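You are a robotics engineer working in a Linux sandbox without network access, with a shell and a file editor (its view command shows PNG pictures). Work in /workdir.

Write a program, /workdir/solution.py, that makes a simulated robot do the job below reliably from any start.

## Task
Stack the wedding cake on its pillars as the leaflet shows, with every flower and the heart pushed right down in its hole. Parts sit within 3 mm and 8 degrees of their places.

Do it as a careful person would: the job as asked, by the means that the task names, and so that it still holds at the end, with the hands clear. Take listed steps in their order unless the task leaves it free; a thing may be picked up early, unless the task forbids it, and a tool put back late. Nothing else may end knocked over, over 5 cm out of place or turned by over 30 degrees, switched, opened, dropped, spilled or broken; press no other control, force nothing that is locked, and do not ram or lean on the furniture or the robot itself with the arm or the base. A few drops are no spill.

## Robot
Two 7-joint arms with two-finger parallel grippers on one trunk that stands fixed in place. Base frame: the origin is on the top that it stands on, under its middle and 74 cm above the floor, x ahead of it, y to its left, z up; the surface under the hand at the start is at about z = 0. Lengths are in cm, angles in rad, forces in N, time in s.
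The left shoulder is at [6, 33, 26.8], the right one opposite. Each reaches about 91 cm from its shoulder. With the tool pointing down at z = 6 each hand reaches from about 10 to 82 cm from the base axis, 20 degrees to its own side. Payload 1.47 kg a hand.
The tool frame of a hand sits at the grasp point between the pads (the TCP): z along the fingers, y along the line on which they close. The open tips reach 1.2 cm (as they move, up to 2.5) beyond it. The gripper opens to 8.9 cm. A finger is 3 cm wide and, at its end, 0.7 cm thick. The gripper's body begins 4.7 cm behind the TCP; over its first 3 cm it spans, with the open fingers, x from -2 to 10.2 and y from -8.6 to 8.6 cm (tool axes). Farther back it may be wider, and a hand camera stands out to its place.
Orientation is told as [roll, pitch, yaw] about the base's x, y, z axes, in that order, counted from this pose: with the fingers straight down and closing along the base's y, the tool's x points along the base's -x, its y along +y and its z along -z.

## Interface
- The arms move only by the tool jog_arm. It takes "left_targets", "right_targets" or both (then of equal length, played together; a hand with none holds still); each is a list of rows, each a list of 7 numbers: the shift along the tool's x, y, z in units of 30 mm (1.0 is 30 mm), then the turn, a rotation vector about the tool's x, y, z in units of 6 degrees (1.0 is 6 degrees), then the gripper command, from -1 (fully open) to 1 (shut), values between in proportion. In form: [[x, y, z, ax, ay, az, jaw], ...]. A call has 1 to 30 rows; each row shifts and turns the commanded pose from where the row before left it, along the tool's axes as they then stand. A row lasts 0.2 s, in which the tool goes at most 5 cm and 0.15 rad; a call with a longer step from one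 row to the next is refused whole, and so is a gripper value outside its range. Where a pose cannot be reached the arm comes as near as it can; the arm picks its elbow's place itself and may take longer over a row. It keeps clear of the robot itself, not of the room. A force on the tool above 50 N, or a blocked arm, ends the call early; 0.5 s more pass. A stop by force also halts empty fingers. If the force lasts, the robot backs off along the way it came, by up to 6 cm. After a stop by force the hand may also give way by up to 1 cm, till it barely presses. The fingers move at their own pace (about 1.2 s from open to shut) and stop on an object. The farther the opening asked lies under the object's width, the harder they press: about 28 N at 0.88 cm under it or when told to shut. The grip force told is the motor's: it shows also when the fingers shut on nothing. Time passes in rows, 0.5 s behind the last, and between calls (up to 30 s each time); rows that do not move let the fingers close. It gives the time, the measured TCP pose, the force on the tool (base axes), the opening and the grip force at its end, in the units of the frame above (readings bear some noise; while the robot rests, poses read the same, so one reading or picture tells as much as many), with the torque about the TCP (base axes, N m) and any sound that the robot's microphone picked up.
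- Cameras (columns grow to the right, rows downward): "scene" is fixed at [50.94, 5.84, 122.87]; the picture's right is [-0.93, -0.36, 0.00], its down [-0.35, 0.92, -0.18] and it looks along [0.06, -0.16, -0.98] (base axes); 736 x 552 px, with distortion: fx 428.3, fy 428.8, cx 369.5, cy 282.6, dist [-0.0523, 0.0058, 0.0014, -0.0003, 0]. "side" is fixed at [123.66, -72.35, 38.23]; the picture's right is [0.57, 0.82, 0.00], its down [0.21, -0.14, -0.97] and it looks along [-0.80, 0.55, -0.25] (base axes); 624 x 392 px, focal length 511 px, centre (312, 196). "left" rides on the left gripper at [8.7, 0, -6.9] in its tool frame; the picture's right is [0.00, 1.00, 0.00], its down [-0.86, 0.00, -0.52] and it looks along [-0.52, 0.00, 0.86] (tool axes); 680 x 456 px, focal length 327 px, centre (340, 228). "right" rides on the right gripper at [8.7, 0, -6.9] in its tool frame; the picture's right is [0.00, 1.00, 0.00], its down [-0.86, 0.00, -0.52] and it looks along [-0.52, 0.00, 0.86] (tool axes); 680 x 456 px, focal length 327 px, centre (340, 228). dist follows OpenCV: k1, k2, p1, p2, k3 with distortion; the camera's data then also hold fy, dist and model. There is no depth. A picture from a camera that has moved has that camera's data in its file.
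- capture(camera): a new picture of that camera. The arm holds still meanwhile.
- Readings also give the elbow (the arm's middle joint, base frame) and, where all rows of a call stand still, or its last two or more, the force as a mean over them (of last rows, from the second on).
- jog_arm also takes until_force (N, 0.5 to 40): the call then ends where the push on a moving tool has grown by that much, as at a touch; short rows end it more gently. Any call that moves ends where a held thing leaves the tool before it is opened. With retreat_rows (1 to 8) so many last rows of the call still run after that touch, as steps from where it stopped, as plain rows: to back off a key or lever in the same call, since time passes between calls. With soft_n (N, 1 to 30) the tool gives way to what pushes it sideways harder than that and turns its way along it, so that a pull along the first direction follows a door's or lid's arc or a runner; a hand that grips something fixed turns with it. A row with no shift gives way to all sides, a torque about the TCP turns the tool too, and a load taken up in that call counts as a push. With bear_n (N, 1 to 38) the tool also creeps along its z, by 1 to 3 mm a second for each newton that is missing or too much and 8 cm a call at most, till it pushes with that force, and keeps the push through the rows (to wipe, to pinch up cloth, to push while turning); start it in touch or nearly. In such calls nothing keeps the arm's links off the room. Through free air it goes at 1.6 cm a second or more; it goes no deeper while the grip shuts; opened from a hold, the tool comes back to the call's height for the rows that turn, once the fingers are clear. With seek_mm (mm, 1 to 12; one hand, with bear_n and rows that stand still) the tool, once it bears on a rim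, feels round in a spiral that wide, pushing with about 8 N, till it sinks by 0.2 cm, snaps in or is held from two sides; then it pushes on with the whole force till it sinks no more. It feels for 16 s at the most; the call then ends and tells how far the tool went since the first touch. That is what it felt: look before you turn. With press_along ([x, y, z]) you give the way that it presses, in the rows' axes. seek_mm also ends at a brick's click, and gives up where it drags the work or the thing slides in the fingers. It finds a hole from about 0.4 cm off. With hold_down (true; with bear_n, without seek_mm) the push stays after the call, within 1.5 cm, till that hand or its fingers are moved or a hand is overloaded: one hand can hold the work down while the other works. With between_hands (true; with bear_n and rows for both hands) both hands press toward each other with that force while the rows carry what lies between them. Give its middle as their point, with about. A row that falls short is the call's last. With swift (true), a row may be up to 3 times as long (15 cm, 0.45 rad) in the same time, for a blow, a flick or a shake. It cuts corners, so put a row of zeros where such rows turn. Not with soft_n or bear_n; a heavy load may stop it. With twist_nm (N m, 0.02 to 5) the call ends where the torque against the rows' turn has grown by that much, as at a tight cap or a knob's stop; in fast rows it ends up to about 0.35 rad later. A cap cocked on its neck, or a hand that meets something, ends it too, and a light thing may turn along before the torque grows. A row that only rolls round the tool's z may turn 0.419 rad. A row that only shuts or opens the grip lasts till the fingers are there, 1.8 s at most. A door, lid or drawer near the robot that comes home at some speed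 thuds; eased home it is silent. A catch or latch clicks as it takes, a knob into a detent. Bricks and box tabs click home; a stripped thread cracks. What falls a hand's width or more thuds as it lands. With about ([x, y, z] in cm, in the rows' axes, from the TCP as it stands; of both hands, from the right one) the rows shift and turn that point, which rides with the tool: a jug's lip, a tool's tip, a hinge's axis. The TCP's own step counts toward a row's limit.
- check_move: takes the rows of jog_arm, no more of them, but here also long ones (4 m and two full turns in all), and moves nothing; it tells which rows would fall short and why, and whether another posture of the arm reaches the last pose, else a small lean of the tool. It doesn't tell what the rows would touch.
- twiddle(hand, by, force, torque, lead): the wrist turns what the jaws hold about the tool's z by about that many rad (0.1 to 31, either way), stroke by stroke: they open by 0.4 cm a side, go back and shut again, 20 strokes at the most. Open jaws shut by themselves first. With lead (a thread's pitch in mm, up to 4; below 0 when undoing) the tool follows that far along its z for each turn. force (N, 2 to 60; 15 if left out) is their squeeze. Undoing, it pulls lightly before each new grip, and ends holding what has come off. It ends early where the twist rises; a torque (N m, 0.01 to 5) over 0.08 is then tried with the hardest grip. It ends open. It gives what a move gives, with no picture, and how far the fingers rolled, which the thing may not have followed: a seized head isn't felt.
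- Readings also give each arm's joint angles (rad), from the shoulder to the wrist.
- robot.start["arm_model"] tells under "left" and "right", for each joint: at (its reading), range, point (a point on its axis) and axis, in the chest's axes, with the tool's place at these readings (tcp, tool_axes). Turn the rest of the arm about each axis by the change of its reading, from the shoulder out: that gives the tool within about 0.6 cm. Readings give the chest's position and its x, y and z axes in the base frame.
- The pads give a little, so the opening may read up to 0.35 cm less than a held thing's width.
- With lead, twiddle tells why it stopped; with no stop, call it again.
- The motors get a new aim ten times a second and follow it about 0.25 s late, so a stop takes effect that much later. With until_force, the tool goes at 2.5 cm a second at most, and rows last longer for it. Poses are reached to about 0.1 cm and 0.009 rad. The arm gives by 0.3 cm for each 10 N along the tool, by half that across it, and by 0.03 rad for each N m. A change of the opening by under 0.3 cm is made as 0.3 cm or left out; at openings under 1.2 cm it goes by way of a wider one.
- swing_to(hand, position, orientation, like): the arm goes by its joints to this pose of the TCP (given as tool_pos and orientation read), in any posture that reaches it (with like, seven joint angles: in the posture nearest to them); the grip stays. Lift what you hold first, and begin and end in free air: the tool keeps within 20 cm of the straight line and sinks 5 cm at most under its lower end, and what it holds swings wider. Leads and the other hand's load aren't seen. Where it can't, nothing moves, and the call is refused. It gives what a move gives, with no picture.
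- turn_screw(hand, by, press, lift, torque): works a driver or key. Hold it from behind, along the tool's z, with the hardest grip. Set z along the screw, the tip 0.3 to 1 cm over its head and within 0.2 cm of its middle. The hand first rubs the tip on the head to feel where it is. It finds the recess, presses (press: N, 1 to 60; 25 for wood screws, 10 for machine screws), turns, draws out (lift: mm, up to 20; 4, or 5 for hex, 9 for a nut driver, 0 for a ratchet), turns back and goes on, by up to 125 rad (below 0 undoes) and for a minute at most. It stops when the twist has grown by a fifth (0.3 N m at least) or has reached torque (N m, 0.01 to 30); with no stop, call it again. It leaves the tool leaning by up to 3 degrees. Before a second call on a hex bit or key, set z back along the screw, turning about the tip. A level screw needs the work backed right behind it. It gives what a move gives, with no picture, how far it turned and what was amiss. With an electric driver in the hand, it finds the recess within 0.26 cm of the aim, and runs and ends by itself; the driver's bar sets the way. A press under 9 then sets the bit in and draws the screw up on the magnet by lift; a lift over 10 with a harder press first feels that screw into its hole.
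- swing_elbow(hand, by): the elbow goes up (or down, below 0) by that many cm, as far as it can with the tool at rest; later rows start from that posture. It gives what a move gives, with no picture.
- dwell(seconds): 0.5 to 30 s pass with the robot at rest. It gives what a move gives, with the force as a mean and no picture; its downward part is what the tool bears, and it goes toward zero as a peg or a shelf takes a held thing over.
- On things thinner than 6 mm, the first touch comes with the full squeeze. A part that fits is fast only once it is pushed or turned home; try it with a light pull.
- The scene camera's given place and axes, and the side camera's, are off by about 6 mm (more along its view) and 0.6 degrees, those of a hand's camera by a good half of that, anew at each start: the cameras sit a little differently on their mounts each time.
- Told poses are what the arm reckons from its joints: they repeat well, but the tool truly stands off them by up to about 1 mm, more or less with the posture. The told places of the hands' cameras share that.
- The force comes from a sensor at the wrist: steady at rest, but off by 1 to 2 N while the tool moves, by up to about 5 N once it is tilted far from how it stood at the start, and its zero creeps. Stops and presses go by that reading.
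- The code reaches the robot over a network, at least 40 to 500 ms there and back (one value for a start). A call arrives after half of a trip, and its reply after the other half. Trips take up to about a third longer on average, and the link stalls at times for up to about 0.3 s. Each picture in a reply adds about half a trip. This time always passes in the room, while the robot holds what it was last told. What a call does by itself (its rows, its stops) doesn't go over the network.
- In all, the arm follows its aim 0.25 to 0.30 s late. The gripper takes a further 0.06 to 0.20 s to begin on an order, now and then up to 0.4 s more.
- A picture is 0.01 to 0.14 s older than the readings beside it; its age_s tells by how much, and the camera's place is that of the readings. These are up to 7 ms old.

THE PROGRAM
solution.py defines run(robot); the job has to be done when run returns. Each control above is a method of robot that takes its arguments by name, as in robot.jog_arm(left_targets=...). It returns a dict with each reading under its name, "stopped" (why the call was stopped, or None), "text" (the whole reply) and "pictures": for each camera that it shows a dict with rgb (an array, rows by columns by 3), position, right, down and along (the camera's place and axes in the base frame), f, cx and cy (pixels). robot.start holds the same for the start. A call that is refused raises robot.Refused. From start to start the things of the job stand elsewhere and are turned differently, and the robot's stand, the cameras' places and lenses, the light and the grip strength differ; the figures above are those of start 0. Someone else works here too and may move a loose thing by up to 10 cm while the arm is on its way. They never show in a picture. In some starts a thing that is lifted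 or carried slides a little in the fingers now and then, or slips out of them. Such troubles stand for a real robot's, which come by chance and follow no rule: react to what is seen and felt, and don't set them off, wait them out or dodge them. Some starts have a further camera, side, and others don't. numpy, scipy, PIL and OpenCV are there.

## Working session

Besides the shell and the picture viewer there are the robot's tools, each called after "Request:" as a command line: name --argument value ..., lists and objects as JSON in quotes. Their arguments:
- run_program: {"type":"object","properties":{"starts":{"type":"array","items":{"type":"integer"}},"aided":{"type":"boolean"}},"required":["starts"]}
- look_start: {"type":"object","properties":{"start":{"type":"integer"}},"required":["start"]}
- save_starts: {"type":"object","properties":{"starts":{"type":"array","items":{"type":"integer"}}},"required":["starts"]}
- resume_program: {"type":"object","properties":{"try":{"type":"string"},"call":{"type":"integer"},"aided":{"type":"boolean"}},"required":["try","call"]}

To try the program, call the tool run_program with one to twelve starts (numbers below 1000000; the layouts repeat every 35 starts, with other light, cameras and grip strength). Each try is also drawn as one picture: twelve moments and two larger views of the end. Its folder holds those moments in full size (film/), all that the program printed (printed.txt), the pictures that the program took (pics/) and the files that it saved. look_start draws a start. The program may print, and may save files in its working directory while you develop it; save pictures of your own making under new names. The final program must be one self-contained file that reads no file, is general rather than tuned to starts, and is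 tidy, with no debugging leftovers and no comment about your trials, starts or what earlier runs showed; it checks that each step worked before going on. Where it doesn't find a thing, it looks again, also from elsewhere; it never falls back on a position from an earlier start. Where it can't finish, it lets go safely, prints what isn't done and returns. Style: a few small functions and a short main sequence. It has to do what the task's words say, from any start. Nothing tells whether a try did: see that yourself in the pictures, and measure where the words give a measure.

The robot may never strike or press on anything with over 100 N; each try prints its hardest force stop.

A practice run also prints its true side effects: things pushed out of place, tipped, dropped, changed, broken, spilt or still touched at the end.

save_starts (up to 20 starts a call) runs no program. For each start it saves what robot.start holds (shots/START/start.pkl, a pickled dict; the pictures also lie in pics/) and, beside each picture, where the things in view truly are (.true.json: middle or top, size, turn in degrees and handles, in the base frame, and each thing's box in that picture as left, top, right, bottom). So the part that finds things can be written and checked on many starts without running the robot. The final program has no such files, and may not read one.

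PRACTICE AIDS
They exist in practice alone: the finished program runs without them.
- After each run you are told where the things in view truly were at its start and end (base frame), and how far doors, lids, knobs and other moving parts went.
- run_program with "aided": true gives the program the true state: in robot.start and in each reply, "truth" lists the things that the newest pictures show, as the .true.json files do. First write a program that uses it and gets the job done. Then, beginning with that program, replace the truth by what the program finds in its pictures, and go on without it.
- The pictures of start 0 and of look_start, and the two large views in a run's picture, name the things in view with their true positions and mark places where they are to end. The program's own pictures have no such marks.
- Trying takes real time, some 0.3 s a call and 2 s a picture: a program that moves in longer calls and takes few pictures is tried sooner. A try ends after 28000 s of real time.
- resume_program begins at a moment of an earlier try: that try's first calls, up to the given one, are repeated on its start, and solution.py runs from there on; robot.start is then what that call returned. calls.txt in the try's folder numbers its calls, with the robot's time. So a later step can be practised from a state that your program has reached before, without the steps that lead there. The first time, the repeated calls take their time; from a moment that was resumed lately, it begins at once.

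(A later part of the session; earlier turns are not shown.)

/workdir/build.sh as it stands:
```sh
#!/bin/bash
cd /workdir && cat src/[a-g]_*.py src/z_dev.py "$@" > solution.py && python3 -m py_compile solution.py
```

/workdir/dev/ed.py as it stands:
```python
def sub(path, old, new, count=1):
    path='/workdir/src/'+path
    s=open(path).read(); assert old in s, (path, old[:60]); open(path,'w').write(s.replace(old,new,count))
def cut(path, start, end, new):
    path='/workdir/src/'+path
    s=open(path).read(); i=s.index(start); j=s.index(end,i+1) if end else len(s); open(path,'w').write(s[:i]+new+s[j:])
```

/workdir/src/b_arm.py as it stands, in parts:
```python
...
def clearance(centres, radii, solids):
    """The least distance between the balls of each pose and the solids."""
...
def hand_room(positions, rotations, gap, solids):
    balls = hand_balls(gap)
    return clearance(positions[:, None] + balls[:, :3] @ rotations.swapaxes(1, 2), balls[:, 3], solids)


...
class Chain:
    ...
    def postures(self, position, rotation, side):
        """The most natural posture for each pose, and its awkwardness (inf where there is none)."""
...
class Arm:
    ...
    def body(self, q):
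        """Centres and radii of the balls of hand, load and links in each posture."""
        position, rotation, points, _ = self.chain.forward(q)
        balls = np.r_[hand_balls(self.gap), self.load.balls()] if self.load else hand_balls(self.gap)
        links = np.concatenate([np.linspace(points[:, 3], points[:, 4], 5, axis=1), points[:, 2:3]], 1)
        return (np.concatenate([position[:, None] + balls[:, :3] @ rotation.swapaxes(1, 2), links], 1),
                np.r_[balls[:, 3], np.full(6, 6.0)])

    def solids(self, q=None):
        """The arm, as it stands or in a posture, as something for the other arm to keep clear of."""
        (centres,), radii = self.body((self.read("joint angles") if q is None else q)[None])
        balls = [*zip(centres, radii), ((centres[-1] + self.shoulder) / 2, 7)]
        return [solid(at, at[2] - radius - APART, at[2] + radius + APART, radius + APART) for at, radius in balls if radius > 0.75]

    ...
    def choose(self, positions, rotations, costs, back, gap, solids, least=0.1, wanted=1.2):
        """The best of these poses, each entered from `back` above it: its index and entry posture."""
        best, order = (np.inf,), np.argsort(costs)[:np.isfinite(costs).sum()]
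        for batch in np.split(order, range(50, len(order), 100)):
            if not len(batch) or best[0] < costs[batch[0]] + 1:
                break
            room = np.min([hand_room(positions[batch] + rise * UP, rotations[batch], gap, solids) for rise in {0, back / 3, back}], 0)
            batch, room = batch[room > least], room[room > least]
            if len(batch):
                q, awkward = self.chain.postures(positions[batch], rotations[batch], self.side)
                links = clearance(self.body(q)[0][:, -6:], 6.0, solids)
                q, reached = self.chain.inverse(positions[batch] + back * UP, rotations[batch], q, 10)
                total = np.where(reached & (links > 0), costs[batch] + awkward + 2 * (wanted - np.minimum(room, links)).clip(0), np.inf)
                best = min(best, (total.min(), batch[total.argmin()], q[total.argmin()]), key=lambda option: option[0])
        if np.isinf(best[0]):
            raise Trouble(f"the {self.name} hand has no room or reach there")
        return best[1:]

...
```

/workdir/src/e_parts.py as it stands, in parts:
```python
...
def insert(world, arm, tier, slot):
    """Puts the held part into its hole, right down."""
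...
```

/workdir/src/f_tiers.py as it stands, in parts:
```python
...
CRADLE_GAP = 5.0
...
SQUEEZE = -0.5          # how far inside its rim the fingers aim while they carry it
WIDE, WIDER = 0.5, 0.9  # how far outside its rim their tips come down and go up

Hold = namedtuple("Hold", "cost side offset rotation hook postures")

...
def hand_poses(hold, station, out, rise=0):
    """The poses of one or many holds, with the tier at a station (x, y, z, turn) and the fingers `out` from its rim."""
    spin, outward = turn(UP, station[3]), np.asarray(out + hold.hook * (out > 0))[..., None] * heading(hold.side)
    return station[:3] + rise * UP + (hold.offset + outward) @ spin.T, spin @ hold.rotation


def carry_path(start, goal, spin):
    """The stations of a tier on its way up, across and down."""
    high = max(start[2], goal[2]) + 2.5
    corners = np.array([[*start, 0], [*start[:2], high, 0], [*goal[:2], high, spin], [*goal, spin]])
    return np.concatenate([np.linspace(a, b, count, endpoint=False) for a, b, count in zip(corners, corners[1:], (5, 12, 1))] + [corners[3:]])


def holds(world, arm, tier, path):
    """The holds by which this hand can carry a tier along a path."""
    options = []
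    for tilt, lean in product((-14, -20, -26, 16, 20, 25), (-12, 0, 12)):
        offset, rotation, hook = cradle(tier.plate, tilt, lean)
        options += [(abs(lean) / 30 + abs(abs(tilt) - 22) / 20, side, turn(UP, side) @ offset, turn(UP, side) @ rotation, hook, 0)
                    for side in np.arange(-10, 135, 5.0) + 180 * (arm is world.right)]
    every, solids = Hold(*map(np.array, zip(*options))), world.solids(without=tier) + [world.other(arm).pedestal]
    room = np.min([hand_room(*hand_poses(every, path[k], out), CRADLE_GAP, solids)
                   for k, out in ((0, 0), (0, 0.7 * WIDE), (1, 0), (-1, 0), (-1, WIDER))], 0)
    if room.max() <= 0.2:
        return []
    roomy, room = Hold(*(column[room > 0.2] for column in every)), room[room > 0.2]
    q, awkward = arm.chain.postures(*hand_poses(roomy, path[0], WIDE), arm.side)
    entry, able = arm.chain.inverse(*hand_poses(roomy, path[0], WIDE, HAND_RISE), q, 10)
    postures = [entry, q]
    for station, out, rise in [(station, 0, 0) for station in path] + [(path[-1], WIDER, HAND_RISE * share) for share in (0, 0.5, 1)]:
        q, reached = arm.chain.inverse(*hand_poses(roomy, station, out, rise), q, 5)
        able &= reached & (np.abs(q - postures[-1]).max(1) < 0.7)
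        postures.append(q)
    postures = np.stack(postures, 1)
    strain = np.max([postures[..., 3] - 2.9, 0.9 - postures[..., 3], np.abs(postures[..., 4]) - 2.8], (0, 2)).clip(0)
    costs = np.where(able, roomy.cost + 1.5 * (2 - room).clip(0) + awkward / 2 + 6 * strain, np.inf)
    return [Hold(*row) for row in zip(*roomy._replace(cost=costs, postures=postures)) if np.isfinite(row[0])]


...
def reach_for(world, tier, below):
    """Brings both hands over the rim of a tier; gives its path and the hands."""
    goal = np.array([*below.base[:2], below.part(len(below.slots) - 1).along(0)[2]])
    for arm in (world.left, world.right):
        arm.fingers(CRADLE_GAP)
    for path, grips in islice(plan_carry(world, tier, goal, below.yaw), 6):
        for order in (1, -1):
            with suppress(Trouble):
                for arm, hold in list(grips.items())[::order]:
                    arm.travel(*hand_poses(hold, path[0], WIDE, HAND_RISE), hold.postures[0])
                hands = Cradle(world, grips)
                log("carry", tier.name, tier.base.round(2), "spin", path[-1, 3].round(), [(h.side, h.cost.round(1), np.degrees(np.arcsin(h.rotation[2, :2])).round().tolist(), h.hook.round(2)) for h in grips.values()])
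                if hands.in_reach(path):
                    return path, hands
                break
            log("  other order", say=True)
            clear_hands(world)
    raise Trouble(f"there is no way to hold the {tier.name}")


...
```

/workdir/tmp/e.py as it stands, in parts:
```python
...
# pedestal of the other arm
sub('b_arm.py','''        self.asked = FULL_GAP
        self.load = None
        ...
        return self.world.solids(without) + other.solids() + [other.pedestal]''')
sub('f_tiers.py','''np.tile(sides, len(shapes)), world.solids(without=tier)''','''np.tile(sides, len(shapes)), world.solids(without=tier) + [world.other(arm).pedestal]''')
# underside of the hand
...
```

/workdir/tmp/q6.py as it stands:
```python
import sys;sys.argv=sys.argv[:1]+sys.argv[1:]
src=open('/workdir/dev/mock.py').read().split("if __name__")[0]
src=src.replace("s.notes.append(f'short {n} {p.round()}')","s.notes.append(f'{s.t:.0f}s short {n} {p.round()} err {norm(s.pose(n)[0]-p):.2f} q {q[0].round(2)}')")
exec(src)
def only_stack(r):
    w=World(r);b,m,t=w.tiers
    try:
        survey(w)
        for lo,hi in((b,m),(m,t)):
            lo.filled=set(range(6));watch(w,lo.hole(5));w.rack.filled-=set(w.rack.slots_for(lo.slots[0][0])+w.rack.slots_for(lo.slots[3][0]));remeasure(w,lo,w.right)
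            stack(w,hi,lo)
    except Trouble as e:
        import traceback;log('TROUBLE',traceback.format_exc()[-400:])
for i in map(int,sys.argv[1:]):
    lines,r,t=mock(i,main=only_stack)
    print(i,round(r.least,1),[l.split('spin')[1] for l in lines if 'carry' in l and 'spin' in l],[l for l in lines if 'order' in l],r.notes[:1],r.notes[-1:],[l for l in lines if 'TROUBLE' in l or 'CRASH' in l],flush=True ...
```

```bash
cd /workdir && python3 - <<'EOF'
import sys; sys.path.insert(0,'dev')
from ed import sub,cut
sub('f_tiers.py','''WIDE, WIDER = 0.5, 0.9  # how far outside its rim their tips come down and go up
''','''WIDE, WIDER = 0.5, 0.9  # how far outside its rim their tips come down and go up
OVERPASS = 4.7          # how far above the pillars a tier is carried, so that the fingers under it clear them
''')
sub('f_tiers.py','high = max(start[2], goal[2]) + 2.5','high = max(start[2], goal[2]) + OVERPASS')
sub('f_tiers.py','''                   for k, out in ((0, 0), (0, 0.7 * WIDE), (1, 0), (-1, 0), (-1, WIDER))], 0)
    if room.max() <= 0.2:
        return []
    roomy, room = Hold(*(column[room > 0.2] for column in every)), room[room > 0.2]
''','''                   for k, out in ((0, 0), (0, 0.7 * WIDE), (1, 0), (-1, 0), (-1, WIDER))], 0)
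    if room.max() <= 0.2:
        return []
    roomy, room = Hold(*(column[room > 0.2] for column in every)), room[room > 0.2]
    passing = np.min([hand_room(*hand_poses(roomy, station, 0), CRADLE_GAP, solids) for station in path[2:-1]], 0)
''')
sub('f_tiers.py','''    strain = np.max(''','''    links = np.min([arm.link_room(q, solids) for q in postures.swapaxes(0, 1)], 0)
    able &= (passing > 0.5) & (links > 1)
    strain = np.max(''')
sub('f_tiers.py','''roomy.cost + 1.5 * (2 - room).clip(0) + awkward / 2 + 6 * strain, np.inf)''','''roomy.cost + 1.5 * (2 - room).clip(0) + (6 - links).clip(0) + awkward / 2 + 6 * strain, np.inf)''')
sub('b_arm.py','''    def solids(self, q=None):''','''    def link_room(self, q, solids):
        centres, radii = self.body(q)
        return clearance(centres[:, -6:], radii[-6:], solids)

    def solids(self, q=None):''')
sub('b_arm.py','links = clearance(self.body(q)[0][:, -6:], 6.0, solids)','links = self.link_room(q, solids)')
sub('f_tiers.py','''h.hook.round(2)) for h in grips.values()])''','''h.hook.round(2), a.link_room(h.postures, world.solids(tier)).min().round(1)) for a, h in grips.items()])''')
EOF
./build.sh; (python3 tmp/q6.py $(seq 0 17) > tmp/q6a.txt 2>&1 &) ; timeout 570 python3 tmp/q6.py $(seq 18 34) > tmp/q6b.txt 2>&1; sleep 5; cut -c1-330 tmp/q6a.txt tmp/q6b.txt
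```

```text
0 6.9 [' -4.0 [(15.0, 1.3, [-16.0, 12.0], 0.64, 10.7), (195.0, 1.8, [14.0, 0.0], 0.26, 6.3)]', ' -4.0 [(55.0, 0.6, [-25.0, 0.0], 0.5, 7.3), (235.0, 1.0, [14.0, 0.0], 0.23, 6.2)]'] [] [] [] []
1 7.2 [' -6.0 [(40.0, 0.4, [-20.0, 0.0], 0.41, 8.0), (235.0, 2.3, [-16.0, 12.0], 0.64, 10.2)]', ' -6.0 [(50.0, 0.8, [-20.0, 0.0], 0.38, 6.9), (230.0, 2.0, [-20.0, 12.0], 0.81, 11.0)]'] [] [] [] []
2 6.6 [' 2.0 [(40.0, 0.5, [-20.0, 0.0], 0.41, 9.9), (220.0, 0.8, [14.0, 0.0], 0.26, 5.8)]', ' 2.0 [(45.0, 0.3, [-20.0, 0.0], 0.38, 8.0), (225.0, 0.5, [20.0, 0.0], 0.38, 6.6)]'] [] [] [] []
3 3.1 [' 80.0 [(0.0, 1.2, [14.0, 0.0], 0.26, 14.5), (170.0, 2.4, [14.0, 12.0], 0.56, 5.7)]', ' 80.0 [(50.0, 0.4, [-20.0, 0.0], 0.38, 6.7), (230.0, 0.2, [20.0, 0.0], 0.38, 10.2)]'] ['71s   other order'] [] [] []
4 6.8 [' 0.0 [(45.0, 0.4, [-20.0, 0.0], 0.41, 9.1), (235.0, 1.8, [-16.0, 12.0], 0.64, 10.5)]', ' 0.0 [(50.0, 0.3, [-20.0, 0.0], 0.38, 7.4), (230.0, 1.5, [-20.0, 12.0], 0.81, 12.0)]'] [] [] [] []
5 5.8 [' 0.0 [(30.0, 0.9, [-16.0, 0.0], 0.31, 10.1), (205.0, 2.1, [14.0, 0.0], 0.26, 6.2)]', ' 0.0 [(50.0, 0.7, [-20.0, 0.0], 0.38, 6.6), (230.0, 0.6, [14.0, 0.0], 0.23, 7.7)]'] [] [] [] []
6 5.1 [' -26.0 [(45.0, 1.3, [14.0, 0.0], 0.26, 8.3), (220.0, 0.6, [14.0, 0.0], 0.26, 6.0)]', ' 94.0 [(45.0, 0.4, [-25.0, 0.0], 0.5, 9.0), (225.0, 0.7, [20.0, 0.0], 0.38, 10.4)]'] [] [] [] []
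7 5.8 [' 4.0 [(40.0, 0.7, [-16.0, 0.0], 0.31, 8.9), (230.0, 2.1, [-16.0, 12.0], 0.64, 7.5)]', ' 4.0 [(45.0, 0.5, [-20.0, 0.0], 0.38, 7.8), (225.0, 1.6, [-16.0, 12.0], 0.66, 12.3)]'] [] [] [] []
8 7.3 [' 6.0 [(40.0, 0.6, [-16.0, 0.0], 0.31, 8.3), (235.0, 1.9, [-16.0, 12.0], 0.64, 8.8)]', ' 6.0 [(50.0, 0.8, [-20.0, 0.0], 0.38, 7.2), (230.0, 1.5, [-16.0, 12.0], 0.66, 12.4)]'] [] [] [] []
9 7.1 [' 2.0 [(40.0, 0.4, [-20.0, 0.0], 0.41, 8.8), (235.0, 2.0, [-16.0, 12.0], 0.64, 9.2)]', ' 2.0 [(50.0, 0.7, [-20.0, 0.0], 0.38, 7.0), (230.0, 1.5, [-16.0, 12.0], 0.66, 12.0)]'] [] [] [] []
10 6.7 [' -2.0 [(45.0, 1.0, [-16.0, 0.0], 0.31, 8.2), (240.0, 1.5, [-16.0, 12.0], 0.64, 5.9)]', ' -2.0 [(50.0, 0.8, [-25.0, 0.0], 0.5, 5.9), (230.0, 2.1, [-16.0, 12.0], 0.66, 12.6)]'] [] [] [] []
11 6.9 [' -2.0 [(45.0, 0.4, [-20.0, 0.0], 0.41, 8.8), (230.0, 1.9, [-16.0, 12.0], 0.64, 7.5)]', ' -2.0 [(50.0, 0.4, [-25.0, 0.0], 0.5, 7.3), (230.0, 1.6, [-16.0, 12.0], 0.66, 12.2)]'] [] [] [] []
12 5.3 [' -1.0 [(45.0, 0.5, [-20.0, 0.0], 0.41, 8.1), (235.0, 1.8, [-16.0, 12.0], 0.64, 8.3)]', ' -1.0 [(50.0, 0.4, [-25.0, 0.0], 0.5, 6.4), (230.0, 1.8, [-16.0, 12.0], 0.66, 10.7)]'] [] [] [] []
13 5.8 [' -3.0 [(40.0, 0.4, [-20.0, 0.0], 0.41, 9.4), (220.0, 2.8, [14.0, 0.0], 0.26, 4.6)]', ' -3.0 [(45.0, 0.3, [-20.0, 0.0], 0.38, 8.0), (225.0, 0.7, [14.0, 0.0], 0.23, 6.4)]'] [] [] [] []
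14 5.4 [' -10.0 [(45.0, 0.5, [-20.0, 0.0], 0.41, 8.1), (235.0, 2.0, [-16.0, 12.0], 0.64, 9.3)]', ' -10.0 [(55.0, 0.8, [-25.0, 0.0], 0.5, 7.0), (235.0, 1.5, [-16.0, 12.0], 0.66, 12.4)]'] [] [] [] []
15 5.4 [' -30.0 [(45.0, 2.4, [-16.0, 0.0], 0.31, 6.2), (240.0, 2.3, [-16.0, 12.0], 0.64, 9.8)]', ' 90.0 [(50.0, 0.8, [-20.0, 0.0], 0.38, 6.6), (230.0, 1.2, [20.0, -12.0], 0.81, 8.4)]'] [] [] [] []
16 6.7 [' -8.0 [(45.0, 0.4, [-20.0, 0.0], 0.41, 7.9), (240.0, 1.5, [-16.0, 12.0], 0.64, 5.9)]', ' -8.0 [(60.0, 2.9, [-24.0, -12.0], 1.0, 5.9), (240.0, 2.7, [-16.0, 12.0], 0.66, 13.3)]'] [] [] [] []
18 6.4 [' -1.0 [(55.0, 2.5, [-16.0, -12.0], 0.64, 8.8), (245.0, 1.4, [-16.0, 12.0], 0.64, 6.0)]', ' -1.0 [(45.0, 1.1, [-25.0, 0.0], 0.5, 5.4), (235.0, 2.1, [-16.0, 12.0], 0.66, 12.9)]'] [] [] [] []
19 7.7 [' -2.0 [(45.0, 0.4, [-20.0, 0.0], 0.41, 8.4), (225.0, 1.5, [14.0, 0.0], 0.26, 5.3)]', ' -2.0 [(55.0, 0.8, [-25.0, 0.0], 0.5, 7.5), (235.0, 0.7, [20.0, 0.0], 0.38, 6.9)]'] [] [] [] []
20 5.1 [' -23.0 [(45.0, 1.0, [14.0, 0.0], 0.26, 7.7), (225.0, 2.5, [14.0, 0.0], 0.26, 5.2)]', ' 97.0 [(45.0, 0.5, [-25.0, 0.0], 0.5, 8.0), (230.0, 0.8, [20.0, 0.0], 0.38, 9.8)]'] [] [] [] []
21 5.9 [' 0.0 [(55.0, 3.7, [-16.0, -12.0], 0.64, 5.9), (250.0, 3.2, [-16.0, 12.0], 0.64, 7.6)]', ' 2.0 [(55.0, 2.8, [-24.0, -12.0], 1.0, 6.0), (245.0, 3.9, [-16.0, 12.0], 0.66, 12.4)]'] [] [] [] []
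22 6.1 [' -25.0 [(45.0, 2.6, [-16.0, 0.0], 0.31, 6.1), (240.0, 1.8, [-16.0, 12.0], 0.64, 9.2)]', ' 95.0 [(45.0, 0.6, [-20.0, 0.0], 0.38, 7.1), (225.0, 1.4, [14.0, -12.0], 0.58, 9.3)]'] [] [] [] []
23 6.8 [' 34.0 [(40.0, 0.5, [-20.0, 0.0], 0.41, 8.4), (235.0, 2.1, [-16.0, 12.0], 0.64, 9.4)]', ' 34.0 [(45.0, 0.2, [-20.0, 0.0], 0.38, 7.2), (225.0, 1.2, [20.0, -12.0], 0.81, 8.7)]'] [] [] [] []
24 4.3 [' 4.0 [(15.0, 1.3, [14.0, 0.0], 0.26, 12.4), (195.0, 2.2, [14.0, 0.0], 0.26, 5.7)]', ' 4.0 [(45.0, 0.3, [-20.0, 0.0], 0.38, 7.6), (225.0, 0.5, [14.0, 0.0], 0.23, 5.9)]'] [] [] [] []
25 6.4 [' -3.0 [(40.0, 0.6, [-20.0, 0.0], 0.41, 10.0), (220.0, 0.5, [14.0, 0.0], 0.26, 6.2)]', ' -3.0 [(50.0, 0.9, [-20.0, 0.0], 0.38, 7.3), (230.0, 0.4, [20.0, 0.0], 0.38, 8.1)]'] [] [] [] []
26 7.7 [' -4.0 [(45.0, 0.4, [-20.0, 0.0], 0.41, 8.8), (230.0, 2.1, [-16.0, 12.0], 0.64, 8.0)]', ' -4.0 [(55.0, 0.8, [-25.0, 0.0], 0.5, 6.8), (235.0, 1.1, [14.0, -12.0], 0.58, 6.6)]'] [] [] [] []
27 5.5 [' -2.0 [(40.0, 0.4, [-20.0, 0.0], 0.41, 10.0), (220.0, 2.1, [-24.0, 12.0], 0.99, 7.3)]', ' -2.0 [(45.0, 0.4, [-20.0, 0.0], 0.38, 8.3), (225.0, 1.8, [-16.0, 12.0], 0.66, 12.4)]'] [] [] [] []
28 5.4 [' -4.0 [(45.0, 0.8, [-16.0, 0.0], 0.31, 8.0), (235.0, 1.8, [-16.0, 12.0], 0.64, 8.8)]', ' -4.0 [(50.0, 0.5, [-20.0, 0.0], 0.38, 6.5), (230.0, 2.1, [-16.0, 12.0], 0.66, 12.3)]'] [] [] [] []
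29 6.9 [' -2.0 [(45.0, 0.4, [-20.0, 0.0], 0.41, 7.4), (240.0, 1.6, [-16.0, 12.0], 0.64, 5.9)]', ' -2.0 [(45.0, 2.6, [-25.0, 0.0], 0.5, 4.3), (235.0, 1.7, [-16.0, 12.0], 0.66, 11.5)]'] [] [] [] []
30 6.0 [' 23.0 [(50.0, 0.4, [-20.0, 0.0], 0.41, 7.8), (235.0, 1.7, [-16.0, 12.0], 0.64, 8.8)]', ' 23.0 [(55.0, 0.9, [-25.0, 0.0], 0.5, 5.6), (235.0, 0.3, [20.0, 0.0], 0.38, 6.9)]'] [] [] [] []
31 7.0 [' -10.0 [(45.0, 0.4, [-20.0, 0.0], 0.41, 7.4), (240.0, 1.4, [-16.0, 12.0], 0.64, 6.3)]', ' -10.0 [(45.0, 1.8, [-25.0, 0.0], 0.5, 5.0), (240.0, 2.6, [-16.0, 12.0], 0.66, 12.6)]'] [] [] [] []
32 6.2 [' 3.0 [(40.0, 0.4, [-20.0, 0.0], 0.41, 9.6), (230.0, 2.0, [-16.0, 12.0], 0.64, 7.6)]', ' 3.0 [(50.0, 0.8, [-20.0, 0.0], 0.38, 7.3), (230.0, 1.1, [14.0, -12.0], 0.58, 6.5)]'] [] [] [] []
33 6.4 [' 0.0 [(40.0, 0.4, [-20.0, 0.0], 0.41, 10.4), (220.0, 2.5, [-24.0, 12.0], 0.99, 8.5)]', ' 0.0 [(50.0, 0.7, [-20.0, 0.0], 0.38, 8.0), (230.0, 1.1, [14.0, -12.0], 0.58, 6.3)]'] [] [] [] []
34 5.6 [' -9.0 [(45.0, 0.5, [-20.0, 0.0], 0.41, 8.7), (235.0, 1.8, [-16.0, 12.0], 0.64, 9.5)]', ' -9.0 [(55.0, 0.6, [-25.0, 0.0], 0.5, 7.0), (235.0, 1.1, [14.0, -12.0], 0.58, 6.1)]'] [] [] [] []
```

```bash
cd /workdir && ls runs 2>/dev/null | tail -20 || ls; for d in $(ls -d */019* */020* 2>/dev/null); do echo $d; grep -h "carry\|placed\|forces" $d/log.txt | cut -c1-260; done
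```

```text
014_start63
015_start75
015_start87
015_start91
015_start98
016_start75
016_start87
016_start91
017_start4
017_start75
017_start87
017_start91
018_start110
018_start122
018_start126
018_start45
019_start157
019_start50
019_start80
020_start157
runs/019_start157
[141|p37|204s|19m] carry middle tier [20.53  8.7   4.  ] spin 9.0 [(-5.0, 1.4, [-16.0, 12.0], 0.64), (170.0, 0.8, [-20.0, 0.0], 0.41)]
[145|p39|210s|20m]   forces [array([-0.2, -0.2,  0.5]), array([-0.1,  0.1, -0.1])]
[148|p39|214s|20m]   forces [array([ 6.4, -1. , -1.9]), array([-7. ,  1. , -2.5])]
[151|p39|223s|21m]   forces [array([ 8.3, -0.5, -1.7]), array([-8.7,  0.5, -2.4])]
[153|p39|226s|21m]   forces [array([ 7.4, -0.8, -1.6]), array([-7.8,  0.6, -2.2])]
[155|p39|228s|21m]   forces [array([6.9, 0.4, 1.1]), array([-8.1, -0.2,  1.4])]
[162|p40|240s|22m]   placed True [ 0.08 -0.04  0.  ] 0.6
[363|p90|536s|48m] carry top tier [23.99 28.69  4.  ] spin 10.0 [(50.0, 0.8, [-20.0, 0.0], 0.38), (230.0, 1.2, [20.0, -12.0], 0.81)]
[367|p92|542s|49m]   forces [array([-0.3,  0. ,  0.4]), array([0. , 0.1, 0.1])]
[370|p92|546s|49m]   forces [array([ 3.3,  5.2, -0.8]), array([-3.4, -5.8, -1.2])]
[373|p92|560s|51m]   forces [array([ 1.7,  3.9, -1. ]), array([-3.6, -3.2,  0.1])]
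[375|p92|563s|52m]   forces [array([ 1.3,  3.6, -0.5]), array([-0.3, -2.8,  5.1])]
[377|p92|565s|52m]   forces [array([ 0.5,  2.6, -0.7]), array([ 0.5, -1.2,  5.2])]
runs/019_start50
[132|p37|239s|21m] carry middle tier [20.49  8.84  4.  ] spin 90.0 [(-5.0, 0.4, [-20.0, 0.0], 0.41), (170.0, 0.8, [20.0, 0.0], 0.41)]
[136|p39|246s|22m]   forces [array([ 0.6,  0.4, -0.2]), array([ 0.3, -0.2,  0.3])]
[139|p39|251s|22m]   forces [array([ 6.7,  0.2, -2.3]), array([-6.4,  0.3, -2.1])]
[142|p39|264s|23m]   forces [array([ 1. ,  6.3, -2.3]), array([-1.2, -6.6, -1.9])]
[144|p39|267s|24m]   forces [array([ 0.5,  6.8, -1.7]), array([-1.9, -8.5, -0.9])]
[146|p39|270s|24m]   forces [array([0.4, 4.8, 0.1]), array([-0.6, -5.7,  0.2])]
[154|p40|287s|26m]   placed True [-0.12 -0.01  0.  ] -0.1
[264|p65|477s|43m] carry top tier [24.08 28.83  4.  ] spin -30.0 [(50.0, 1.5, [-24.0, 12.0], 1.0), (230.0, 1.3, [20.0, -12.0], 0.81)]
[268|p67|484s|44m]   forces [array([-0.4,  0.1, -0.6]), array([-0.2,  0. ,  0.2])]
[271|p67|490s|44m]   forces [array([ 3.8,  4.7, -1.5]), array([-4. , -4.7, -1.5])]
[274|p67|505s|46m]   forces [array([ 3.8,  1.8, -1.5]), array([-3.3, -1.8, -0.9])]
[276|p67|509s|46m]   forces [array([ 3.9,  1.4, -1.6]), array([-3.7, -1.5, -1. ])]
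[278|p67|512s|46m]   forces [array([3.4, 0.8, 0.1]), array([-3.2, -1. , -0.1])]
[285|p68|525s|47m]   placed True [-0.08 -0.01  0.  ] -0.9
runs/019_start80
[131|p37|212s|19m] carry middle tier [20.78  2.74  4.  ] spin -2.0 [(40.0, 0.5, [-20.0, 0.0], 0.41), (235.0, 1.6, [-16.0, 12.0], 0.64)]
[135|p39|218s|20m]   forces [array([-0.3, -0.5,  0.1]), array([ 0.2, -0.3,  0.4])]
[138|p39|223s|20m]   forces [array([ 3.6,  3.5, -2. ]), array([-3.3, -4.1, -1.8])]
[141|p39|232s|21m]   forces [array([ 3.6,  3.8, -1.8]), array([-3.4, -4.3, -1.6])]
[143|p39|235s|21m]   forces [array([ 2.4,  3.6, -2. ]), array([-2.8, -4.3, -1.5])]
[145|p39|238s|22m]   forces [array([2.6, 3.2, 0.8]), array([-3.4, -4.9,  2. ])]
[152|p40|252s|23m]   placed True [-0.01  0.07  0.  ] -0.1
[259|p65|408s|37m] carry top tier [22.88 22.9   4.  ] spin -2.0 [(45.0, 0.4, [-25.0, 0.0], 0.5), (225.0, 0.2, [20.0, 0.0], 0.38)]
[263|p67|415s|37m]   forces [array([-0.7, -0.1, -0.1]), array([ 0.4, -0.2,  0.7])]
[266|p67|419s|38m]   forces [array([ 3.3,  4.4, -1.3]), array([-3.5, -4.5, -0.9])]
[269|p67|433s|39m]   forces [array([ 2.5,  1.7, -1.3]), array([-2.8, -1.9, -0.5])]
[271|p67|436s|39m]   forces [array([ 2.4,  1.2, -0.9]), array([-2.6, -1.8, -0.3])]
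[273|p67|439s|40m]   forces [array([1.6, 1.5, 0.8]), array([-2.3, -2.1,  1.4])]
[279|p68|450s|41m]   placed True [-0.03  0.05  0.  ] -0.2
runs/020_start157
[0|p0|0s|43m] carry top tier [23.99 28.69  4.  ] spin 10.0 [(50.0, 0.8, [-20.0, 0.0], 0.38), (230.0, 1.2, [20.0, -12.0], 0.81)]
[2|p0|544s|43m]   forces [array([-0.4, -0.2,  0.5]), array([-0.1, -0.2,  0.2])]
[6|p1|549s|44m]   forces [array([ 3.4,  6.3, -0.7]), array([-3.4, -6.5, -1.4])]
[11|p4|553s|44m]   forces [array([ 3.7,  5. , -0.7]), array([-3.8, -5.2, -1.1])]
[15|p6|557s|44m]   forces [array([ 3.7,  5.7, -0.8]), array([-3.8, -5.5, -1.1])]
[19|p8|562s|45m]   forces [array([ 3.2,  4.6, -0.7]), array([-3.2, -4.6, -1.1])]
[23|p10|566s|45m]   forces [array([ 1.9,  4.1, -0.8]), array([-2.2, -4.2, -1. ])]
[27|p12|570s|46m]   forces [array([ 1.3,  2.9, -1.1]), array([-3.8, -3. ,  0. ])]
[32|p15|574s|47m]   forces [array([ 0.8,  3.8, -0.1]), array([-0.4, -2.2,  5.5])]
[39|p18|582s|48m]   forces [array([-0.2,  0. , -0.1]), array([0.1, 0. , 0. ])]
```

Request:
run_program --starts '[196,192,179,193]'

```text
start 196: the program ran to its end; ended at 735 s after 412 calls; force stops 0; side effects: none; picture: runs/021_start196/film.png
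truly, at the start (base frame, cm): bottom cake tier middle [35.4, -9.8, 4.4], turned 136.0 degrees; large sugar rose middle [62.4, -36.6, 3.6], turned 135.0 degrees; large sugar rose middle [58.1, -32.4, 3.6], turned 135.0 degrees; large sugar rose middle [53.9, -28.1, 3.6], turned 135.0 degrees; long cake pillar middle [58.4, -40.6, 7.4], turned 135.0 degrees; long cake pillar middle [54.2, -36.3, 7.4], turned 135.0 degrees; long cake pillar middle [49.9, -32.1, 7.4], turned 135.0 degrees; middle cake tier middle [16.6, 6.9, 7.0], turned 136.0 degrees; small sugar rose middle [66.3, -32.7, 3.4], turned 135.0 degrees; small sugar rose middle [62.1, -28.4, 3.4], turned 135.0 degrees; small sugar rose middle [57.8, -24.2, 3.4], turned 135.0 degrees; short cake pillar middle [53.6, -19.9, 6.6], turned 135.0 degrees; short cake pillar middle [49.6, -23.9, 6.6], turned 135.0 degrees; short cake pillar middle [45.7, -27.9, 6.6], turned 135.0 degrees; top cake tier middle [19.6, 26.7, 6.7], turned 134.0 degrees; yellow sugar daisy middle [57.2, -10.7, 2.0], turned 59.0 degrees
truly, at the end (base frame, cm): bottom cake tier middle [35.4, -9.8, 4.4], turned 136.0 degrees; large sugar rose middle [40.6, -4.4, 8.7], turned 136.0 degrees; large sugar rose middle [28.1, -7.9, 8.7], turned 135.0 degrees; large sugar rose middle [37.4, -17.0, 8.7], turned 135.0 degrees; long cake pillar middle [33.7, -4.0, 7.7], turned 136.0 degrees; long cake pillar middle [41.2, -11.3, 7.7], turned 135.0 degrees; long cake pillar middle [31.2, -14.1, 7.7], turned 134.0 degrees; middle cake tier middle [35.3, -9.7, 17.3], turned 136.0 degrees; small sugar rose middle [39.0, -6.0, 21.0], turned 138.0 degrees; small sugar rose middle [30.3, -8.5, 21.0], turned 134.0 degrees; small sugar rose middle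 [36.8, -14.7, 21.0], turned 131.0 degrees; short cake pillar middle [34.2, -5.6, 20.4], turned 149.0 degrees; short cake pillar middle [39.5, -10.8, 20.4], turned 150.0 degrees; short cake pillar middle [32.4, -12.9, 20.4], turned 105.0 degrees; top cake tier middle [35.3, -9.7, 28.8], turned 137.0 degrees; yellow sugar daisy middle [32.3, -9.0, 32.0], turned 134.0 degrees
[143|p39|248s|19m]   cradle stopped stopped in row 7 (left hand): the force on the tool changed by as much as was asked; the commanded pose now lies on the row's line, as far along as the tool got [array([-0.6,  0.1,  0. ]), array([-0.4,  0.8,  0.5])]
[150|p40|261s|19m]   placed False [-18.78  16.69 -10.35] 0.1
[409|p99|735s|55m] end

start 192: the program ran to its end; ended at 682 s after 455 calls; force stops 0; side effects: none; picture: runs/021_start192/film.png
truly, at the start (base frame, cm): bottom cake tier middle [46.9, -6.3, 4.4], turned 142.0 degrees; large sugar rose middle [69.4, -36.6, 3.6], turned 135.0 degrees; large sugar rose middle [65.2, -32.4, 3.6], turned 135.0 degrees; large sugar rose middle [61.0, -28.1, 3.6], turned 135.0 degrees; long cake pillar middle [65.5, -40.6, 7.4], turned 135.0 degrees; long cake pillar middle [61.2, -36.3, 7.4], turned 135.0 degrees; long cake pillar middle [57.0, -32.1, 7.4], turned 135.0 degrees; middle cake tier middle [20.4, 8.7, 7.0], turned 132.0 degrees; small sugar rose middle [69.9, -8.8, 2.2], turned -154.0 degrees; small sugar rose middle [69.2, -28.4, 3.4], turned 135.0 degrees; small sugar rose middle [64.9, -24.2, 3.4], turned 135.0 degrees; short cake pillar middle [60.7, -19.9, 6.6], turned 135.0 degrees; short cake pillar middle [56.7, -23.9, 6.6], turned 135.0 degrees; short cake pillar middle [52.7, -27.9, 6.6], turned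 135.0 degrees; top cake tier middle [23.8, 28.7, 6.7], turned 132.0 degrees; yellow sugar daisy middle [81.4, -26.2, 0.8], turned -151.0 degrees
truly, at the end (base frame, cm): bottom cake tier middle [46.8, -6.3, 4.4], turned 142.0 degrees; large sugar rose middle [51.5, -0.4, 8.7], turned 137.0 degrees; large sugar rose middle [39.4, -5.2, 8.7], turned 136.0 degrees; large sugar rose middle [49.6, -13.2, 8.7], turned 137.0 degrees; long cake pillar middle [44.6, -0.7, 7.7], turned 135.0 degrees; long cake pillar middle [52.8, -7.2, 7.7], turned 135.0 degrees; long cake pillar middle [43.1, -11.0, 7.7], turned 135.0 degrees; middle cake tier middle [46.9, -6.3, 17.3], turned 142.0 degrees; small sugar rose middle [48.9, -11.1, 21.0], turned -78.0 degrees; small sugar rose middle [50.1, -2.2, 21.0], turned 135.0 degrees; small sugar rose middle [41.7, -5.5, 21.0], turned 139.0 degrees; short cake pillar middle [45.3, -2.3, 20.4], turned 150.0 degrees; short cake pillar middle [51.1, -6.9, 20.4], turned 150.0 degrees; short cake pillar middle [44.2, -9.7, 20.4], turned 112.0 degrees; top cake tier middle [46.8, -6.3, 28.8], turned 141.0 degrees; yellow sugar daisy middle [48.0, -9.2, 32.0], turned 126.0 degrees
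[175|p46|274s|21m] CREEP [ 57. -25.  23.]
[447|p108|682s|53m] end

start 179: the program ran to its end; ended at 550 s after 367 calls; force stops 0; side effects: none; picture: runs/021_start179/film.png
truly, at the start (base frame, cm): bottom cake tier middle [44.5, -9.9, 4.4], turned 139.0 degrees; large sugar rose middle [69.4, -36.6, 3.6], turned 135.0 degrees; large sugar rose middle [65.2, -32.4, 3.6], turned 135.0 degrees; large sugar rose middle [61.0, -28.1, 3.6], turned 135.0 degrees; long cake pillar middle [65.5, -40.6, 7.4], turned 135.0 degrees; long cake pillar middle [61.2, -36.3, 7.4], turned 135.0 degrees; long cake pillar middle [57.0, -32.1, 7.4], turned 135.0 degrees; middle cake tier middle [24.5, 8.0, 7.0], turned 139.0 degrees; small sugar rose middle [73.4, -32.7, 3.4], turned 135.0 degrees; small sugar rose middle [69.2, -28.4, 3.4], turned 135.0 degrees; small sugar rose middle [64.9, -24.2, 3.4], turned 135.0 degrees; short cake pillar middle [60.7, -19.9, 6.6], turned 135.0 degrees; short cake pillar middle [56.7, -23.9, 6.6], turned 135.0 degrees; short cake pillar middle [52.7, -27.9, 6.6], turned 135.0 degrees; top cake tier middle [25.5, 28.3, 6.7], turned 139.0 degrees; yellow sugar daisy middle [77.4, -28.7, 3.2], turned 135.0 degrees
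truly, at the end (base frame, cm): bottom cake tier middle [44.5, -9.9, 4.4], turned 139.0 degrees; large sugar rose middle [49.4, -4.3, 8.7], turned 135.0 degrees; large sugar rose middle [37.1, -8.4, 8.7], turned 137.0 degrees; large sugar rose middle [46.9, -17.0, 8.7], turned 136.0 degrees; long cake pillar middle [42.6, -4.2, 7.7], turned 134.0 degrees; long cake pillar middle [50.4, -11.1, 7.7], turned 135.0 degrees; long cake pillar middle [40.5, -14.4, 7.7], turned 136.0 degrees; middle cake tier middle [44.5, -9.9, 17.3], turned 139.0 degrees; small sugar rose middle [48.0, -6.0, 21.0], turned 136.0 degrees; small sugar rose middle [39.4, -8.8, 21.0], turned 136.0 degrees; small sugar rose middle [46.2, -14.8, 21.0], turned 135.0 degrees; short cake pillar middle [43.1, -5.8, 20.4], turned 150.0 degrees; short cake pillar middle [48.7, -10.7, 20.4], turned 150.0 degrees; short cake pillar middle [41.7, -13.1, 20.4], turned 150.0 degrees; top cake tier middle [44.5, -9.9, 28.8], turned 140.0 degrees; yellow sugar daisy middle [46.5, -7.6, 32.0], turned 137.0 degrees
[364|p90|550s|44m] end

start 193: the program ran to its end; ended at 618 s after 417 calls; force stops 0; side effects: none; picture: runs/021_start193/film.png
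truly, at the start (base frame, cm): bottom cake tier middle [43.6, -10.9, 4.4], turned 135.0 degrees; large sugar rose middle [65.9, -40.2, 3.6], turned 135.0 degrees; large sugar rose middle [61.7, -35.9, 3.6], turned 135.0 degrees; large sugar rose middle [57.4, -31.7, 3.6], turned 135.0 degrees; long cake pillar middle [61.9, -44.1, 7.4], turned 135.0 degrees; long cake pillar middle [57.7, -39.9, 7.4], turned 135.0 degrees; long cake pillar middle [53.5, -35.6, 7.4], turned 135.0 degrees; middle cake tier middle [19.2, 2.6, 7.0], turned 136.0 degrees; small sugar rose middle [69.9, -36.2, 3.4], turned 135.0 degrees; small sugar rose middle [65.6, -32.0, 3.4], turned 135.0 degrees; small sugar rose middle [61.4, -27.7, 3.4], turned 135.0 degrees; short cake pillar middle [57.1, -23.5, 6.6], turned 135.0 degrees; short cake pillar middle [53.2, -27.4, 6.6], turned 135.0 degrees; short cake pillar middle [49.2, -31.4, 6.6], turned 135.0 degrees; top cake tier middle [21.2, 22.8, 6.7], turned 136.0 degrees; yellow sugar daisy middle [79.5, -23.7, 2.0], turned 136.0 degrees
truly, at the end (base frame, cm): bottom cake tier middle [43.5, -10.8, 4.4], turned 135.0 degrees; large sugar rose middle [48.8, -5.5, 8.7], turned 135.0 degrees; large sugar rose middle [36.2, -9.0, 8.7], turned 136.0 degrees; large sugar rose middle [45.5, -18.0, 8.7], turned 135.0 degrees; long cake pillar middle [41.9, -5.1, 7.7], turned 135.0 degrees; long cake pillar middle [49.3, -12.4, 7.7], turned 135.0 degrees; long cake pillar middle [39.3, -15.1, 7.8], turned 137.0 degrees; middle cake tier middle [43.5, -10.8, 17.3], turned 135.0 degrees; small sugar rose middle [47.2, -7.1, 21.0], turned 134.0 degrees; small sugar rose middle [38.5, -9.5, 21.0], turned 136.0 degrees; small sugar rose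 middle [44.9, -15.8, 21.0], turned 135.0 degrees; short cake pillar middle [42.4, -6.7, 20.4], turned 135.0 degrees; short cake pillar middle [47.7, -11.9, 20.4], turned 150.0 degrees; short cake pillar middle [40.5, -13.9, 20.4], turned 104.0 degrees; top cake tier middle [43.5, -10.8, 28.8], turned 136.0 degrees; yellow sugar daisy middle [44.3, -13.8, 32.0], turned -51.0 degrees
[414|p102|618s|50m] end
```

```bash
cd /workdir && ls runs/021_start196 runs/021_start196/film && cat dev/brief.py && grep -h "carry\|placed\|forces\|stopped\|RETRY\|checked" runs/021_start196/log.txt | cut -c1-250
```

```text
runs/021_start196:
calls.txt
film
film.png
log.txt
pics
printed.txt
records.pkl
solution.py

runs/021_start196/film:
00_0s.png
01_28s.png
02_68s.png
03_91s.png
04_119s.png
05_174s.png
06_218s.png
07_309s.png
08_383s.png
09_482s.png
10_663s.png
11_735s.png
#!/usr/bin/env python3
# brief.py RUNPREFIX : the notable lines of each log
import sys,glob,re
for d in sorted(glob.glob(f'/workdir/runs/{sys.argv[1]}*')):
    print('==',d.split('/')[-1]);last=None
    for l in open(d+'/log.txt'):
        l=re.sub(r'array\(|np\.float64\(','',l.rstrip());l=re.sub(r'\s+',' ',l);l=re.sub(r'\|\d+m\]',']',l)
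        body=l.split('] ',1)[-1]
        if 'before pick' in l and 'seen True' in l and re.search(r'axis \[-?0\. -?0\. 1\. ?\]|axis \[ ?-?0\. -?0\. 1\. ?\]',l): continue
        if body.startswith(('gripped','stem','after True','carry','weight')): continue
        m=re.match(r'push 3 depth ([\d.]+) of ([\d.]+) True',body)
        if m and abs(float(m[1])-float(m[2]))<.15: continue
        m=re.match(r'sight .* tip \[(.*?)\] head \[(.*?)\]',body)
        if m:
            if max(abs(float(x)) for x in (m[1]+' '+m[2]).split())<.35: continue
            l=l.split('] [[')[0]
        if body.startswith('examine'): l=re.sub(r'\[\[.*\]\] ','',l)
        if body==last: continue
        last=body;print(l[:int(sys.argv[2]) if len(sys.argv)>2 else 150])
[133|p37|225s|17m] checked bottom tier [0, 1, 2, 3, 4, 5] [] [35.37 -9.64  0.  ] 16.1
[140|p37|242s|18m] carry middle tier [16.6   7.05  4.  ] spin -0.0 [(55.0, 3.7, [-16.0, -12.0], 0.64, 5.8), (250.0, 3.3, [-16.0, 12.0], 0.64, 7.5)]
[143|p39|248s|19m]   cradle stopped stopped in row 7 (left hand): the force on the tool changed by as much as was asked; the commanded pose now lies on the row's line, as far along as the tool got [array([-0.6,  0.1,  0. ]), array([-0.4,  0.8,  0.5])
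[150|p40|261s|19m]   placed False [-18.78  16.69 -10.35] 0.1
[160|p41|283s|21m] carry middle tier [16.59  7.05  4.  ] spin -0.0 [(55.0, 3.7, [-16.0, -12.0], 0.64, 5.8), (250.0, 3.3, [-16.0, 12.0], 0.64, 7.5)]
[162|p41|289s|21m]   forces [array([-0.2,  0.4, -0.2]), array([-0.2,  0.5,  0.2])]
[165|p41|294s|22m]   forces [array([ 2.1,  6.1, -2. ]), array([-2.7, -5.2, -1.9])]
[168|p41|305s|22m]   forces [array([ 3. ,  4.5, -1.9]), array([-3.4, -3.5, -1.6])]
[170|p41|310s|23m]   forces [array([ 3.1,  4.5, -1.2]), array([-3.2, -4.3, -1.5])]
[172|p41|313s|23m]   forces [array([3. , 4.1, 1.9]), array([-4. , -6.1,  2.8])]
[179|p42|328s|24m]   placed True [-0.07  0.03  0.  ] -0.1
[280|p67|488s|38m] checked middle tier [0, 1, 2, 3, 4, 5] [] [35.3  -9.6  14.35] 16.0
[285|p67|504s|39m] carry top tier [19.52 26.89  4.  ] spin 2.0 [(55.0, 2.9, [-24.0, -12.0], 1.0, 5.9), (245.0, 3.9, [-16.0, 12.0], 0.66, 12.3)]
[289|p69|511s|39m]   forces [array([-0.3,  0.5, -0.2]), array([-0.1,  0.4,  0.1])]
[292|p69|516s|39m]   forces [array([ 2.1,  5.6, -1.3]), array([-2.9, -5.3, -0.7])]
[295|p69|530s|40m]   forces [array([ 2.4,  7.1, -1.1]), array([-3.6, -6.6, -1. ])]
[297|p69|535s|41m]   forces [array([ 2.6,  7. , -0.9]), array([-3.7, -7.2, -0.5])]
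[299|p69|538s|41m]   forces [array([2.6, 5.7, 1.4]), array([-4.2, -5.8,  2.2])]
[306|p70|556s|42m]   placed True [-0.03  0.03  0.  ] 0.7
[407|p99|729s|55m] checked top tier [0, 1, 2, 3] [] [35.28 -9.57 26.2 ] 16.6
```

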